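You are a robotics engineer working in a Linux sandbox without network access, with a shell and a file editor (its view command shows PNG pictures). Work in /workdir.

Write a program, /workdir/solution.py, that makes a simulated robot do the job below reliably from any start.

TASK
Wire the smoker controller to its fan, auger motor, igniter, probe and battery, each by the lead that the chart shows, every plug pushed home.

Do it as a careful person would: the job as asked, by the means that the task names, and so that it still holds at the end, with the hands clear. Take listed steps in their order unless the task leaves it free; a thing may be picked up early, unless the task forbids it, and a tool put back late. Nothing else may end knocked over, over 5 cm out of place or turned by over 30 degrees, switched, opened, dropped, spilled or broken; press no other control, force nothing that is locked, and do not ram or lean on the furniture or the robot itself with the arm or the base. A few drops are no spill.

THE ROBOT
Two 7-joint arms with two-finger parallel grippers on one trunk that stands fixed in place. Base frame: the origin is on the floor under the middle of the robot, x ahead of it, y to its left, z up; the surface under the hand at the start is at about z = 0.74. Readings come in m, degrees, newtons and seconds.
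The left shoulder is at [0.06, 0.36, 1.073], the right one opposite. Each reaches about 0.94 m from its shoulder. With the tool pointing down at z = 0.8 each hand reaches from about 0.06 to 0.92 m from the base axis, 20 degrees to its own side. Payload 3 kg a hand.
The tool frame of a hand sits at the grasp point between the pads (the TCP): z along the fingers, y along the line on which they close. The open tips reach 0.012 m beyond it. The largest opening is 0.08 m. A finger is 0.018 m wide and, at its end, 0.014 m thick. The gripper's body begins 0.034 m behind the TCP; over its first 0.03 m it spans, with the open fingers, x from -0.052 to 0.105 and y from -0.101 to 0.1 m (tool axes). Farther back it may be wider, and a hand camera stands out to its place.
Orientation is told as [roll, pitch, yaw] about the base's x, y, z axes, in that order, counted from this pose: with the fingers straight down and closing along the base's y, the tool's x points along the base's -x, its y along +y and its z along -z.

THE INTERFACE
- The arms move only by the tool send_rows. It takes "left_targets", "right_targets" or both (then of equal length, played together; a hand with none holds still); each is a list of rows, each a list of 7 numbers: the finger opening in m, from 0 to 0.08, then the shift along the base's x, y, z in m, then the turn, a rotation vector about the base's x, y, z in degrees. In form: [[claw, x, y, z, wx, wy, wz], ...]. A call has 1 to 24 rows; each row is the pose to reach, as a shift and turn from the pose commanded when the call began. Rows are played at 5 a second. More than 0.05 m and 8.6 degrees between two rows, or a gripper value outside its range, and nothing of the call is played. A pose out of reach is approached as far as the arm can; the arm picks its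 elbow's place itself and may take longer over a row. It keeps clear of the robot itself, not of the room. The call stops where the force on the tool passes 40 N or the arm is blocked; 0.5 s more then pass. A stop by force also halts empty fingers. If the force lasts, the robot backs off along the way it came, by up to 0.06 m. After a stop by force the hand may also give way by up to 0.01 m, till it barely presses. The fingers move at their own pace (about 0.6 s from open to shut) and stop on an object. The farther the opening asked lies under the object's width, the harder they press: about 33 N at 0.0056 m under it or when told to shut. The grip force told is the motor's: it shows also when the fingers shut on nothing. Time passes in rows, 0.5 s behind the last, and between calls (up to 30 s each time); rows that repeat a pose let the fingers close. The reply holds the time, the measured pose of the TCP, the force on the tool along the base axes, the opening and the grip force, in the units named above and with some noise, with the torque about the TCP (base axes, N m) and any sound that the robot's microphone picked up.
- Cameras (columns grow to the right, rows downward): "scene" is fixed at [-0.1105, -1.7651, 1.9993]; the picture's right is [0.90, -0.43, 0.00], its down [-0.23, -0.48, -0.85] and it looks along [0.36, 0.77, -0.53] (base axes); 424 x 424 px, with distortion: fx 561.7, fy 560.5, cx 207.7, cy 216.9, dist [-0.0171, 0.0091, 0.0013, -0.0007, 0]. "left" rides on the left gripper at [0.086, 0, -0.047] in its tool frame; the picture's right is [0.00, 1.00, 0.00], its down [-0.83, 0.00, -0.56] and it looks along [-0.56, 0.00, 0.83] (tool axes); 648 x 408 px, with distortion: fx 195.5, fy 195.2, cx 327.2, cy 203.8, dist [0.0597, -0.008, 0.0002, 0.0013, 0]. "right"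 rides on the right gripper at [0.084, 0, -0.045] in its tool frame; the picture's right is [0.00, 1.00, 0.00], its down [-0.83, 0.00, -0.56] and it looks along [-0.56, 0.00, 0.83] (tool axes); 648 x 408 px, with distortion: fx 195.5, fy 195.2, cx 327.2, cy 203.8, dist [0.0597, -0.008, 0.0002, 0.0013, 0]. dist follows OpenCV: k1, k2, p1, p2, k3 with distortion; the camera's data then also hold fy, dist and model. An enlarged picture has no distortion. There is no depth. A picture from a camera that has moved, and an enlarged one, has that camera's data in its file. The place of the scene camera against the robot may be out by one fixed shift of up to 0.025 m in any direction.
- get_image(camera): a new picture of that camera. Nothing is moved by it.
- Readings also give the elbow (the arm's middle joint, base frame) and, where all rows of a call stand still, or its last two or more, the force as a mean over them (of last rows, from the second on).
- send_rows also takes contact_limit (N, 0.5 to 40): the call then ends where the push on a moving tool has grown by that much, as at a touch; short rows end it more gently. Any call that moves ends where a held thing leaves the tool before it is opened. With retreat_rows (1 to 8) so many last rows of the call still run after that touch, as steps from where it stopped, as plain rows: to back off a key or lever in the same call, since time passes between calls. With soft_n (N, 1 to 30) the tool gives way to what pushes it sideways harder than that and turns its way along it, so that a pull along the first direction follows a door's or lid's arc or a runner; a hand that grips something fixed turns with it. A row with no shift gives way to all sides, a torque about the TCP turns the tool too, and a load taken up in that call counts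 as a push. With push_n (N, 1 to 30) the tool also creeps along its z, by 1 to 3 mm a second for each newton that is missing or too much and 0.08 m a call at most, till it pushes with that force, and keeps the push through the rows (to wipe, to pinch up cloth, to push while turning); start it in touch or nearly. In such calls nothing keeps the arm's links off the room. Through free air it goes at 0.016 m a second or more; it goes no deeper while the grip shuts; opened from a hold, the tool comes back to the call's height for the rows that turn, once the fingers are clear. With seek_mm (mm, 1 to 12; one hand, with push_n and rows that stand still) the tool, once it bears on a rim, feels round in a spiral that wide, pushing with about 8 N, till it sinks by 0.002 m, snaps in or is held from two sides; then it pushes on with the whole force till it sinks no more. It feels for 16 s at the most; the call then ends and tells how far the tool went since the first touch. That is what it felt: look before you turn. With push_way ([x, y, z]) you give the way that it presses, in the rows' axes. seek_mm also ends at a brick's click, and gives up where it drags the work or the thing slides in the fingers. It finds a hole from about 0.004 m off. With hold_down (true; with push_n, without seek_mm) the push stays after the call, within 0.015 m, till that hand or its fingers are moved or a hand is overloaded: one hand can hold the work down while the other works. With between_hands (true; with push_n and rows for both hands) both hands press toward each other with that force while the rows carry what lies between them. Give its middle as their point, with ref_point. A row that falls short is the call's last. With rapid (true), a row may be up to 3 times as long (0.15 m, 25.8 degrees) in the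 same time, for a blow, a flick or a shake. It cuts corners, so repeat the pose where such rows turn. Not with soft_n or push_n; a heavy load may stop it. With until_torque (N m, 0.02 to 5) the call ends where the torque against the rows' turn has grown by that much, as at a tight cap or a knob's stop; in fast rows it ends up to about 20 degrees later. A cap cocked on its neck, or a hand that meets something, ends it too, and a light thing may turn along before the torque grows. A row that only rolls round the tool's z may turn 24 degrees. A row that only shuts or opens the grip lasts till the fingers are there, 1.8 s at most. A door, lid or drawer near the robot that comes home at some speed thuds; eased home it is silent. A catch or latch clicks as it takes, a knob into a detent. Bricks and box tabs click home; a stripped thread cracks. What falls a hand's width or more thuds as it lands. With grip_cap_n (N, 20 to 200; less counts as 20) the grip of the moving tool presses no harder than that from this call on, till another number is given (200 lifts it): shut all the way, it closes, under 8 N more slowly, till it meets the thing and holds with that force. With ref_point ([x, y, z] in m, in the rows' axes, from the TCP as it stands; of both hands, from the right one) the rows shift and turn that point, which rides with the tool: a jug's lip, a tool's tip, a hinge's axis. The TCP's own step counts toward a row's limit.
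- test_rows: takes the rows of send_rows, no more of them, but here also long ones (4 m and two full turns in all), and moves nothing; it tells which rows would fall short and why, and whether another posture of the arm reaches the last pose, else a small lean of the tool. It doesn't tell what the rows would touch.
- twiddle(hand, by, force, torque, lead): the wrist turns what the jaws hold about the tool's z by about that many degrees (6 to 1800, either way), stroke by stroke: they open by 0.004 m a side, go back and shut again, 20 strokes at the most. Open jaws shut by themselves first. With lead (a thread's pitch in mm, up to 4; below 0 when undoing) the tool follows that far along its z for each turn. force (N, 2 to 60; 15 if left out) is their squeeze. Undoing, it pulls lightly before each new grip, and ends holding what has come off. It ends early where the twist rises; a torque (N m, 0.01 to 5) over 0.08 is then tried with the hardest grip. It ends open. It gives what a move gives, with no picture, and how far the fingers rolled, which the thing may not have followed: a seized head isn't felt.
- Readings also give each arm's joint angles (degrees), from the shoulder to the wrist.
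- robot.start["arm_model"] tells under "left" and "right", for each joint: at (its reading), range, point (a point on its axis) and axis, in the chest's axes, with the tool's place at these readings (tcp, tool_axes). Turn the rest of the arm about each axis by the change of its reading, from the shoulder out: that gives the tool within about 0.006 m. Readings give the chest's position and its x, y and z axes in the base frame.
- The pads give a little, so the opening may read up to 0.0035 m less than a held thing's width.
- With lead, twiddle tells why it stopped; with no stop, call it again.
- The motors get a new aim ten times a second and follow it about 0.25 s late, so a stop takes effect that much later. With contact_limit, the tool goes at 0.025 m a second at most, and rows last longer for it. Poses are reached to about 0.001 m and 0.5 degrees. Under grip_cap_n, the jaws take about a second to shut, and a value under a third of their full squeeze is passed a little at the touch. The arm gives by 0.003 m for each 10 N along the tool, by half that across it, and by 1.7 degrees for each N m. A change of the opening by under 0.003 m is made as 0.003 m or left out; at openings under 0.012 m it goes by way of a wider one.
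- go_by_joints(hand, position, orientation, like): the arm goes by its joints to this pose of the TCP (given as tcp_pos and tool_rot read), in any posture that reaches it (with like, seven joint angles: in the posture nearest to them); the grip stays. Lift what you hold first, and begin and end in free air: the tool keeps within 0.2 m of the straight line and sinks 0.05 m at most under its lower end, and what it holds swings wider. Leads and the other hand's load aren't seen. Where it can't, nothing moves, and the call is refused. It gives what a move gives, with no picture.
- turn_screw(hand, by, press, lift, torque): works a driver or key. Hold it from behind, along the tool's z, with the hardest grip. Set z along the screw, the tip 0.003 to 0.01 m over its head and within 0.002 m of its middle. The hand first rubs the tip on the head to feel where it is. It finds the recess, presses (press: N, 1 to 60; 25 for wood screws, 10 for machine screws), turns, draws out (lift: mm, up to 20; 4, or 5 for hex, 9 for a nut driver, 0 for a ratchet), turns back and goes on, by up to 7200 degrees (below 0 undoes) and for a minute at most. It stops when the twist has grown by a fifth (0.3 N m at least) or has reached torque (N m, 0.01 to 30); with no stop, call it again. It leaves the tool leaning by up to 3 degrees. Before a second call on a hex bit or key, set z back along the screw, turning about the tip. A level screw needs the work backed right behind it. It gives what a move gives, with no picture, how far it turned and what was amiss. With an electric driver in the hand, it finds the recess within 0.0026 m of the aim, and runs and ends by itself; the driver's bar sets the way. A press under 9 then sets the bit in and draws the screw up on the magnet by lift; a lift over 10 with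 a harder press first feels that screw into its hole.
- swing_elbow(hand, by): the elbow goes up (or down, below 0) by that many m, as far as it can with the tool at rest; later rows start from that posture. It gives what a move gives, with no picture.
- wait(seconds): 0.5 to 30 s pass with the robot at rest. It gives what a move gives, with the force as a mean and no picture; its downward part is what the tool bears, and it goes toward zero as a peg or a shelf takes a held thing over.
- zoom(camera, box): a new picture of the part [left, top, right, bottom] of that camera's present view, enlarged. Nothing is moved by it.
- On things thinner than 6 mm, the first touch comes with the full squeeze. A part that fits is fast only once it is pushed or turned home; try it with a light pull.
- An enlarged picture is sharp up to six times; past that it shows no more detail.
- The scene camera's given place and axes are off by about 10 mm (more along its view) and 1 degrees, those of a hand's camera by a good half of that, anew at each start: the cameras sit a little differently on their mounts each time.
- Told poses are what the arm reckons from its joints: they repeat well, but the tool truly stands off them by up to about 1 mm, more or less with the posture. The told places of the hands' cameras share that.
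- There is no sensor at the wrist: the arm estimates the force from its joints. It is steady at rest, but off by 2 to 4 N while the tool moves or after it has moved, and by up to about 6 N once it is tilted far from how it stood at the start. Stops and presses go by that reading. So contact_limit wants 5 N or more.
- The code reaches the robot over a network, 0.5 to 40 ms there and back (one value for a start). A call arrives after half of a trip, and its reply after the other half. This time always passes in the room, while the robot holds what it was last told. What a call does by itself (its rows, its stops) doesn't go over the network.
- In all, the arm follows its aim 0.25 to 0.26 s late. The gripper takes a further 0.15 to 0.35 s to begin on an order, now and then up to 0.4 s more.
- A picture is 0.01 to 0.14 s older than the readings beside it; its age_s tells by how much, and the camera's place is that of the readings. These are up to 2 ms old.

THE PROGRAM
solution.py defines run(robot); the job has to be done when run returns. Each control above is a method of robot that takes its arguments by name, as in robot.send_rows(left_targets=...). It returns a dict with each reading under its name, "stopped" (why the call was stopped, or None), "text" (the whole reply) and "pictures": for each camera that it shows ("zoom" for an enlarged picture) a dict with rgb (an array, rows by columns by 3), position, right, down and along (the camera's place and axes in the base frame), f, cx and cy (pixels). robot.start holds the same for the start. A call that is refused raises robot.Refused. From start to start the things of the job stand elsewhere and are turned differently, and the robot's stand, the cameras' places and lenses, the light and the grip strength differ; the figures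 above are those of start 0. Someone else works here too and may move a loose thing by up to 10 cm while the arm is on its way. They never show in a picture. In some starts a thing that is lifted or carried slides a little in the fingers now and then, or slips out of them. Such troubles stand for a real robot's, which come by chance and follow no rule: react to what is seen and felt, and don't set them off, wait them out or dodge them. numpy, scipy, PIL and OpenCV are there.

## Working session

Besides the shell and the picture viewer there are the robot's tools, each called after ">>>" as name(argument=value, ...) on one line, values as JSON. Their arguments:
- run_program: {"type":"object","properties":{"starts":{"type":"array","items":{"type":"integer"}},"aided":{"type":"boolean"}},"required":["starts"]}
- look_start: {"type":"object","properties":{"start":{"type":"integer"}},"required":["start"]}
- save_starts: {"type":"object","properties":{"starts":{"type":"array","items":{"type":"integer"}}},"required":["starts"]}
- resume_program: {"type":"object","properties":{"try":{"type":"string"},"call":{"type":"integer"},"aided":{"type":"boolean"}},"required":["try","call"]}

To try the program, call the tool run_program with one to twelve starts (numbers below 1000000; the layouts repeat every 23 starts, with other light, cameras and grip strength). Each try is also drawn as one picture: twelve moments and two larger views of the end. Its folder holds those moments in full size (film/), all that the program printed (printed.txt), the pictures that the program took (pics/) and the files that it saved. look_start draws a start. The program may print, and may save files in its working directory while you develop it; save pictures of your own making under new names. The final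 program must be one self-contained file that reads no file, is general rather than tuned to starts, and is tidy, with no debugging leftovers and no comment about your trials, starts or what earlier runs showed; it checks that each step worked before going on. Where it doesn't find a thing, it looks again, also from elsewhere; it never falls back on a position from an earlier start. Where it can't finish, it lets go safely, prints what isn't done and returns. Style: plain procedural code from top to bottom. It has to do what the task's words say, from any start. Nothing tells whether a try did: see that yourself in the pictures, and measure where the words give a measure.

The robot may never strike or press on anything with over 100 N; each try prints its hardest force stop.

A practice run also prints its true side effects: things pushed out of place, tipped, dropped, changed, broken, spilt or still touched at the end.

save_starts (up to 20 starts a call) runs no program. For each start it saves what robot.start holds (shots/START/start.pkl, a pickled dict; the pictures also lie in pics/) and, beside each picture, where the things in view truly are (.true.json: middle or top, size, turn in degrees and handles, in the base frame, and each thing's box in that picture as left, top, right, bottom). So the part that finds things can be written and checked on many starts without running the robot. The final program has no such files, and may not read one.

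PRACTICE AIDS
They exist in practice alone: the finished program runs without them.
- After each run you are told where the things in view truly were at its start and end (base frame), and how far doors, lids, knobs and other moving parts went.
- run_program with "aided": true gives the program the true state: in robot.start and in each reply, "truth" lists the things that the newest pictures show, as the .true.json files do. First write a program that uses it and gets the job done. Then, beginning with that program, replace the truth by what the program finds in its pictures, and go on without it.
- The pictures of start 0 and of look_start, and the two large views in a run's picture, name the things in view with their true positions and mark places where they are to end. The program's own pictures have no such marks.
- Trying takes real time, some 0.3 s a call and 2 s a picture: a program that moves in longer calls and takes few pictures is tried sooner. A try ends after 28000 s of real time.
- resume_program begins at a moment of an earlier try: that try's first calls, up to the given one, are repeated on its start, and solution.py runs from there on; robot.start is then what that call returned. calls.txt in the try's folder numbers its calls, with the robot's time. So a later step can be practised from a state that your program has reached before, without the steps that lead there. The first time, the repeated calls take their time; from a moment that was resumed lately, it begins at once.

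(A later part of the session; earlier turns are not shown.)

```bash
cd /workdir && cat src/g_act.py src/h_insert.py
```

```text
# ---------------------------------------------------------------- taking and putting down

def at_height(job, start, height):
    return shifted(start, UP * (job.table + height - start[2]))


def parked(job, hand):
    return pose([0.63, 0.58 * SIDE[hand], job.table + 0.27], 0, 0)


def hover_over(job, hand, target):
    """Bring a hand high over a pose, with the other one out of its way."""
    other, goal = HANDS[hand == "left"], at_height(job, target, HOVER)
    arrived = move(job, {hand: [goal], other: [parked(job, other)]}, settle=2) or move(job, {hand: [goal]}, settle=2)
    job.aim[hand] = measured_pose(job, hand)
    return arrived


def rise(job, hand, opening=LOOSE):
    """Let go and lift the hand clear of everything."""
    set_fingers(job, hand, max(job.opening[hand], opening))
    start = job.aim[hand]
    back = -job.inward * np.clip(0.06 - panel_place(job, start[:3])[0], 0, 0.04)
    top = at_height(job, shifted(start, back), max(HOVER, start[2] - job.table))
    move(job, {hand: [shifted(start, UP * 0.025 + 0.1 * back), top]}, STEADY)


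def touch_down(job, hand, goal, depth):
    """Lower a hand to a pose at the table, ever more slowly. Tells whether nothing stopped it on the way."""
    steps = [job.aim[hand]]
    for height, speed in ((0.045, STEADY), (0.02, SLOW)):
        if steps[-1][2] > goal[2] + height:
            steps += steps_through(steps[-1], [shifted(goal, UP * height)], speed)
    if len(steps) > 1 and not move(job, {hand: steps[1:]}):
        return False
    steps = steps_through(job.aim[hand], [shifted(goal, UP * 0.004)], CREEP)
    steps += steps_through(steps[-1], [shifted(goal, -UP * depth)], 0.002)
    return move(job, {hand: steps}, contact_limit=15) or np.linalg.norm((job.aim[hand] - goal)[:3]) < 0.003


def close_look(job, scene, hand, place):
    """Renew the map around a place from the hand above it. Gives the view, and that part of the map."""
    view = look(job, hand, corners(place, job.left * 0.066, job.inward * 0.066))
    points = table_grid(job)
    rows, columns = np.nonzero(np.abs(points - place)[..., :2].max(axis=2) < 0.06)
    part = np.s_[rows.min():rows.max() + 1, columns.min():columns.max() + 1]
    image, inside = resample(view, points[part])
    shares = lead_shares(job, image, ground_of(image, 60)) * inside
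    scene.shares[(..., *part)] = np.where(inside, shares, scene.shares[(..., *part)])
    return view, shares, points[part]


def aim_at_plug(job, scene, grip):
    """See exactly how a plug lies and aim the grip at it. Tells whether it is still there to be taken."""
    view, shares, points = close_look(job, scene, grip.hand, grip.place)
    near = [plug for plug in find_plugs(job, view, shares, grip.lead, points)
            if plug.score > 0.55 and np.linalg.norm(plug.middle - grip.place) < 0.017]
    grips = near and [better for better in plug_grips(job, scene, max(near, key=lambda plug: plug.score), grip.socket, 0.002)
                      if better.hand == grip.hand and abs(better.pose[3] - grip.pose[3]) < 35]
    if grips:
        best = min(grips, key=lambda better: better.cost)
        grip.pose, job.opening[grip.hand] = best.pose, best.opening
    return bool(grips)


def raised(points, eye, by):
    """Where points truly are that an eye sees on the table, if they stand higher by so much."""
    return points + (eye - points) * by / (eye[2] - points[..., 2:])


def cable_height(scene, grip, view, seen):
    """How high a cable stands, and where, if a close view is to agree with the map. None if it never does."""
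    known = grip.lie.points[np.linalg.norm(grip.lie.points - grip.place, axis=1) < 0.012]
    eye = min(scene.eyes, key=lambda eye: np.linalg.norm(eye - grip.place))
    heights = np.arange(0.0, 0.05, 0.003)
    misfits = np.array([cKDTree(raised(seen, view.origin, height)).query(raised(known, eye, height))[0].mean()
                        for height in heights])
    best = np.argmin(misfits + 0.1 * heights)
    return (heights[best], raised(grip.place, eye, heights[best])) if misfits[best] < 0.005 else (None, None)


def aim_at_cable(job, scene, grip):
    """See exactly where a cable can be pinched and aim the grip there. Tells whether it is still there to be taken."""
    view, shares, points = close_look(job, scene, grip.hand, grip.place)
    seen = cable_points(shares[grip.lead], points)
    height, middle = cable_height(scene, grip, view, seen) if len(seen) else (None, None)
    if height is None:
        return False
    gaps = np.linalg.norm(raised(seen, view.origin, height) - middle, axis=1)
    near = gaps < gaps.min() + (0.02 if height < 0.008 else 0.007)
    places = seen[near]
    turns = wrap(2 * (cable_headings(seen, places) - grip.tangent)) / 2
    which, poses, openings, costs = pinches(job, scene, grip.lead, places, grip.tangent + turns)
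    others = covered(job, other_leads(scene.shares, grip.lead), poses, 0.0, 0.016)
    poses = shifted(poses, (raised(places, view.origin, height) - places - UP * min(height, 0.006))[which])
    costs += 15 * gaps[near][which] + 0.004 * np.abs(turns[which])
    costs[~in_reach(job, grip.hand, poses) | (clearance(job, poses, job.home) < 0.005)
          | (np.abs(wrap(poses[:, 3] - grip.pose[3])) > 35)] = np.inf
    best = np.argmin(costs)
    grip.pose = within_turn(job, grip.hand, poses[best])
    grip.widths = (0.00145 if job.moves[grip.lead] < 3 else 0.0008, 0.0085 if others[best] < 0.04 else 0.0044)
    grip.goal[3] += turns[which[best]]
    job.opening[grip.hand] = openings[best]
    return np.isfinite(costs[best])


def holding(job, grip):
    return grip.widths[0] < job.reading[grip.hand + "_width"] < grip.widths[1]


def shut_on(job, grip):
    """Shut the fingers. If they meet nothing, try at other heights: a cable may arch over the table."""
    hand, opening, first = grip.hand, job.opening[grip.hand], grip.pose[2] - job.table - TOUCH
    along = tool_axes(*grip.pose[3:])[:, 2]
    for rise_by in sorted(np.array([0.002, 0.014, 0.027]) - first, key=abs)[1:]:
        if set_fingers(job, hand, 0.0) > 0.0008:
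            return
        set_fingers(job, hand, opening)
        move(job, {hand: [shifted(grip.pose, along * rise_by / along[2])]}, CREEP, contact_limit=15)
    set_fingers(job, hand, 0.0)


def take(job, scene, grip, aim):
    """Carry out a grip and lift it a little. Tells whether the hand holds; if not, it is clear again."""
    hand, planned = grip.hand, grip.pose.copy()
    job.opening[hand] = grip.opening
    if not hover_over(job, hand, grip.pose):
        job.misses[hand] += 1
    elif aim(job, scene, grip) and touch_down(job, hand, grip.pose, 0.0012):
        shut_on(job, grip)
        if holding(job, grip) and move(job, {hand: [at_height(job, grip.pose, 0.05)]}, STEADY) and holding(job, grip):
            return True
    job.tried.append(planned)
    rise(job, hand)
    return False


def carry(job, grip, waypoints, speed=STEADY, **options):
    """Take what is held through the waypoints, within reach and off the panel. Tells whether it still holds.

    The way is smoothed over one second, the time in which a hanging lead swings to and fro, so that it hardly swings.
    """
    steps = [job.aim[grip.hand]] * 2 + steps_through(job.aim[grip.hand], [*waypoints, *[waypoints[-1]] * 2], speed)
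    steps = ndimage.uniform_filter1d(np.array(steps), 5, axis=0, mode="nearest")
    arm = arm_line(job, grip.hand, steps)
    steps = shifted(steps, -unit(arm) * np.maximum(np.linalg.norm(arm, axis=1, keepdims=True) - REACH, 0))
    short = np.maximum(0.02 - clearance(job, steps, job.home), 0) * (steps[:, 2] < job.table + HOVER)
    return move(job, {grip.hand: list(shifted(steps, -np.outer(short, job.inward)))}, **options) and holding(job, grip)


def put_down(job, grip, goal):
    """Lay what is still held at a pose on the table, let go and rise."""
    height = max(job.aim[grip.hand][2] - job.table, CARRY)
    if holding(job, grip) and carry(job, grip, [at_height(job, job.aim[grip.hand], height), at_height(job, goal, height)]):
        touch_down(job, grip.hand, goal, -0.003)
    rise(job, grip.hand, WIDE)


def lay(job, grip):
    """Lift a lead until it hangs free, lay it down with its legs trailing, and let go. Tells whether it got there.

    The hand keeps its lean throughout: the cable is stiff enough to swing its plugs aside if the pinch tilts.
    It opens wide and steps away from the plugs before it rises, as the bend may spring up over the ledge of a pad.
    """
    hand, start, pointing = grip.hand, at_height(job, job.aim[grip.hand], TOUCH), direction(grip.pointing)
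    over, *descent = [at_height(job, shifted(grip.goal, grip.hang * along * pointing), TOUCH + grip.hang * up)
                      for along, up in ((1.15, 1.13), (0.8, 0.94), (0.5, 0.68), (0.22, 0.36), (0.03, 0.08))]
    if not carry(job, grip, [at_height(job, start, over[2] - job.table)], contact_limit=12):
        job.tried.append(start)
        put_down(job, grip, start)
        return False
    if not (carry(job, grip, [over], FAST) and carry(job, grip, descent)):
        put_down(job, grip, grip.goal)
        return False
    move(job, {hand: [shifted(grip.goal, UP * 0.004)]}, CREEP)
    set_fingers(job, hand, WIDE)
    move(job, {hand: [shifted(job.aim[hand], -0.012 * pointing)]}, SLOW)
    rise(job, hand)
    job.tried.append(pose(grip.goal[:3], grip.pointing))
    return True


def left_behind(job, scene, grip):
    """Whether a lead is seen where it was laid. One that still hangs on a finger looks thicker, or is not there."""
    _, shares, points = close_look(job, scene, grip.hand, grip.goal[:3])
    near = np.linalg.norm(cable_points(shares[grip.lead], points) - grip.goal[:3], axis=1) < 0.03
    return near.sum() > 8 and (ndimage.distance_transform_edt(shares[grip.lead] > 0.5) > 3.3).sum() < 100


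def move_lead(job, scene, grip):
    """Move a loose lead. If it stays on a finger, lay it again: the opening fingers then draw away from under it."""
    job.moves[grip.lead] += 1
    if take(job, scene, grip, aim_at_cable):
        grip.widths = (0.0002, 0.02)
        for _ in range(3):
            if not lay(job, grip) or left_behind(job, scene, grip):
                return
            set_fingers(job, grip.hand, 0.012)


def rake(job, scene, lie):
    """Draw a lead away from the panel with the shut fingertips. Tells whether there was room for that."""
    poses = grip_poses(job, lie.points, np.full(len(lie.points), job.ahead), -0.014)
    out = panel_place(job, poses[:, :3])[0]
    costs = (8 * covered(job, scene.shares.max(axis=0), poses, 0.0, 0.017) + 10 * lie.off_bend + tried_before(job, poses)
             + 10 * covered(job, other_leads(scene.shares, lie.lead), shifted(poses, -0.05 * job.inward), 0.0, 0.02, 0.05))
    room = job.free[1] - panel_place(job, lie.points)[0].max() - 0.06
    costs[(clearance(job, poses, job.home) < 0.005) | (RAKED - out < 0.03) | (RAKED - out > room)] = np.inf
    best = np.argmin(costs)
    if np.isinf(costs[best]):
        return False
    start, hand = poses[best], HANDS[int(poses[best, 1] < 0)]
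    end = shifted(start, UP * 0.001 - job.inward * (RAKED - out[best]))
    job.rakes[lie.lead] += 1
    job.tried.append(start)
    job.opening[hand] = 0.0
    if hover_over(job, hand, start) and touch_down(job, hand, start, -0.001):
        move(job, {hand: [end, shifted(end, job.inward * 0.012 + UP * 0.008)]}, SLOW, contact_limit=12)
    rise(job, hand)
    return True


def draw_in(job, scene, lie, shift):
    """Pinch a lead that hangs over the front edge and slide it on to the table. Tells whether there was a grip for that."""
    for grip in sorted(cable_grips(job, scene, lie, 0.0), key=lambda grip: grip.cost):
        grip.goal = shifted(grip.pose, shift)
        grip.goal[3] += np.clip(wrap(heading_of(grip.goal[:3] - lie.ends) - heading_of(grip.pose[:3] - lie.ends)), -20, 20)
        if in_reach(job, grip.hand, grip.goal, 125) and clearance(job, grip.goal[None], job.home)[0] > 0.01:
            job.rakes[lie.lead] += 1
            if take(job, scene, grip, aim_at_cable):
                move(job, {grip.hand: [at_height(job, grip.goal, 0.03), shifted(grip.goal, UP * 0.004)]}, CREEP, contact_limit=10)
                rise(job, grip.hand)
            return True
    return False


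def spread(job, scene, lie):
    """Part the legs of a lead by opening the fingers inside its loop. Tells whether it had one, and room around it."""
    places = loop_of(job, lie)
    if len(places) == 0 or edge_margin(job, lie.ends[None]) < 0.055:
        return False
    along = heading_of(np.linalg.svd(lie.points - lie.middle, full_matrices=False)[2][0])
    poses = np.vstack([grip_poses(job, places, np.full(len(places), along + turn), PINCH_BACK) for turn in (0, 180)])
    costs = (20 * np.linalg.norm(poses[:, :3] - lie.ends, axis=1) + np.where(clearance(job, poses, job.home) < 0.01, np.inf, 0)
             + 2 * covered(job, other_leads(scene.shares, lie.lead), poses, 0.0, 0.035))
    costs = np.array([np.where(in_reach(job, hand, poses), costs + 0.2 * (SIDE[hand] * poses[:, 1] < 0), np.inf)
                      for hand in HANDS])
    which, best = np.unravel_index(np.argmin(costs), costs.shape)
    if np.isinf(costs[which, best]):
        return False
    hand = HANDS[which]
    start = within_turn(job, hand, poses[best])
    job.opening[hand] = 0.0
    if hover_over(job, hand, start) and touch_down(job, hand, start, -0.001):
        set_fingers(job, hand, 0.055)
        set_fingers(job, hand, 0.012)
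    rise(job, hand, 0.012)
    return True


# ---------------------------------------------------------------- plugging in

def sight_socket(job, grip):
    """With the held plug just under its socket, see the ring. Gives the pose that brings the plug home, or None."""
    hand, socket = grip.hand, job.sockets[grip.socket]
    if not move(job, {hand: [shifted(socket_pose(job, grip.socket, 0.026), -UP * 0.02)]}, STEADY, settle=2):
        return None
    job.aim[hand] = measured_pose(job, hand)
    view = look(job, hand, corners(job.aim[hand][:3], job.left * 0.025, UP * 0.026))
    rings = on_plane(view, find_rings(view, socket, job.left, 0.016, 0.016, 0.00025), socket, job.inward)
    return shifted(socket_pose(job, grip.socket, 0.0), rings[0] - socket if len(rings) == 1 else 0 * socket)


def press(job, hand, force, steps, **options):
    """Push the held plug at the panel while the hand goes through the poses. Tells whether it snapped home."""
    before = len(job.heard)
    play(job, {hand: steps}, push_n=force, push_way=job.inward.tolist(), **options)
    job.aim[hand] = measured_pose(job, hand)
    return "snap" in job.heard[before:]


def rock(job, grip, force, by):
    """Push the held plug while the hand leans more by so many degrees, about the socket. Tells whether it snapped home."""
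    start, pivot = job.aim[grip.hand], job.sockets[grip.socket]
    turns = by * np.clip(np.arange(-1, 10) / 7, 0, 1)
    arms = Rotation.from_rotvec(-np.outer(turns, job.left), degrees=True).apply(start[:3] - pivot)
    return press(job, grip.hand, force, pose(pivot + arms, start[3], start[4] + turns, start[5]), soft_n=6)


def drive_home(job, grip):
    """Push harder on a plug that sticks in its hole, and then rock it. Tells whether it snapped home."""
    return (any(press(job, grip.hand, force, [job.aim[grip.hand]] * 8) for force in (PUSH, HARD_PUSH))
            or any(rock(job, grip, PUSH, by) for by in (10, -16) if holding(job, grip)))


def push_in(job, grip, home, feel):
    """Push a plug straight in, or feel for the hole first. Tells whether it snapped home."""
    hand = grip.hand
    for out in (0.026, 0.014):
        move(job, {hand: [shifted(home, -job.inward * out)]}, SLOW, settle=1)
        job.aim[hand] = measured_pose(job, hand)
    if not holding(job, grip) or np.linalg.norm((job.aim[hand] - home)[:3] + job.inward * out) > 0.004:
        return False
    if press(job, hand, PUSH, [job.aim[hand]] * 2, seek_mm=4) if feel else press(job, hand, 15, [job.aim[hand]] * 12):
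        return True
    return (home - job.aim[hand])[:3] @ job.inward < PIN_SHORT + 0.002 * feel and drive_home(job, grip)


def take_again(job, grip, home):
    """Grip a plug anew that has slid out of the fingers and sticks in its socket. Tells whether there was one."""
    set_fingers(job, grip.hand, PLUG_OPENING)
    move(job, {grip.hand: [shifted(home, -job.inward * 0.004)]}, CREEP, contact_limit=12)
    set_fingers(job, grip.hand, 0.0)
    return holding(job, grip)


def seat(job, grip, sighted):
    """Try a few times to get the held plug home; after a failure it is drawn back. Tells whether it snapped home.

    A plug may snap in while it sags, a little short of home: one more push, which levels it, brings it flush.
    """
    hand = grip.hand
    home = shifted(sighted, job.bias[hand] + job.inward * 0.0025 + UP * 0.0005)
    for attempt in range(6):
        if holding(job, grip):
            if attempt > 2:
                return False
            snapped = push_in(job, grip, home, feel=attempt > 0)
        elif take_again(job, grip, home):
            snapped = drive_home(job, grip)
        else:
            return False
        if snapped:
            job.bias[hand] += np.clip((job.aim[hand] - home)[:3] + UP * 0.0005, -0.002, 0.002) / 2
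            rock(job, grip, np.clip(-force_on(job, hand) @ job.inward, PUSH, HARD_PUSH), 0.7 * (LEAN - 4 - job.aim[hand][4]))
        if -force_on(job, hand) @ job.inward > 8:
            press(job, hand, 4, [job.aim[hand]] * 6)
        if snapped:
            return True
        short = (home - job.aim[hand])[:3] @ job.inward
        move(job, {hand: [shifted(job.aim[hand], -job.inward * (0.026 - short))]}, CREEP)
    return False


def plug_in(job, scene, grip):
    """Bring the held plug to its socket and push it home; if that fails, lay it down again."""
    hand = grip.hand
    start, goal = at_height(job, job.aim[hand], CARRY), at_height(job, socket_pose(job, grip.socket, 0.045), CARRY)
    turned = start + (goal - start) * min(0.12 / np.linalg.norm((goal - start)[:3]), 1.0)
    turned[3] = goal[3]
    sighted = sight_socket(job, grip) if carry(job, grip, [start, turned, goal]) else None
    if sighted is not None and seat(job, grip, sighted):
        grip.home = pose(job.aim[hand][:3], job.ahead)
        job.home[grip.socket], job.misses = grip, dict.fromkeys(HANDS, 0)
        rise(job, hand)
    else:
        job.misses[hand] += 1
        job.tried.append(grip.pose)
        put_down(job, grip, resting_pose(job, scene, grip))


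def unplug(job, scene, socket):
    """Pull a plug out and lay it near where it was taken, so that its lead can be laid anew. Tells whether it came."""
    grip = job.home[socket]
    hand, above = grip.hand, shifted(grip.home, UP * 0.025 - job.inward * 0.003)
    job.opening[hand] = PLUG_OPENING
    if (hover_over(job, hand, shifted(grip.home, -job.inward * 0.04)) and move(job, {hand: [above]}, STEADY)
            and move(job, {hand: [grip.home]}, CREEP, settle=1)):
        set_fingers(job, hand, 0.0)
        if holding(job, grip) and move(job, {hand: [shifted(grip.home, -job.inward * 0.026)]}, CREEP) and holding(job, grip):
            del job.home[socket]
            job.unplugged.append(socket)
            job.tried, job.moves[grip.lead], job.misses = [grip.pose] * 2, 0, dict.fromkeys(HANDS, 0)
            put_down(job, grip, resting_pose(job, scene, grip))
            return True
    rise(job, hand)
    return False


def check_sockets(job):
    """Look at the panel, and count every socket whose hole can be seen as open again."""
    job.heard = ""
    move(job, {hand: [pose(on_panel(job, 0.12, 0.22 * side, 0.13), job.ahead, 25)] for hand, side in SIDE.items()}, settle=1)
    for hand, side in SIDE.items():
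        for aside, reach in ((0.0, 0.12), (0.3 * side, 0.18)):
            middle = on_panel(job, 0, aside, 0)
            view = look(job, hand, corners(middle, job.left * reach, UP * 0.045))
            for ring in on_plane(view, find_rings(view, middle, job.left, reach + 0.04, 0.04), job.middle, job.inward):
                gaps = np.linalg.norm(job.sockets - ring, axis=1)
                if gaps.min() < 0.006:
                    job.home.pop(np.argmin(gaps), None)
```

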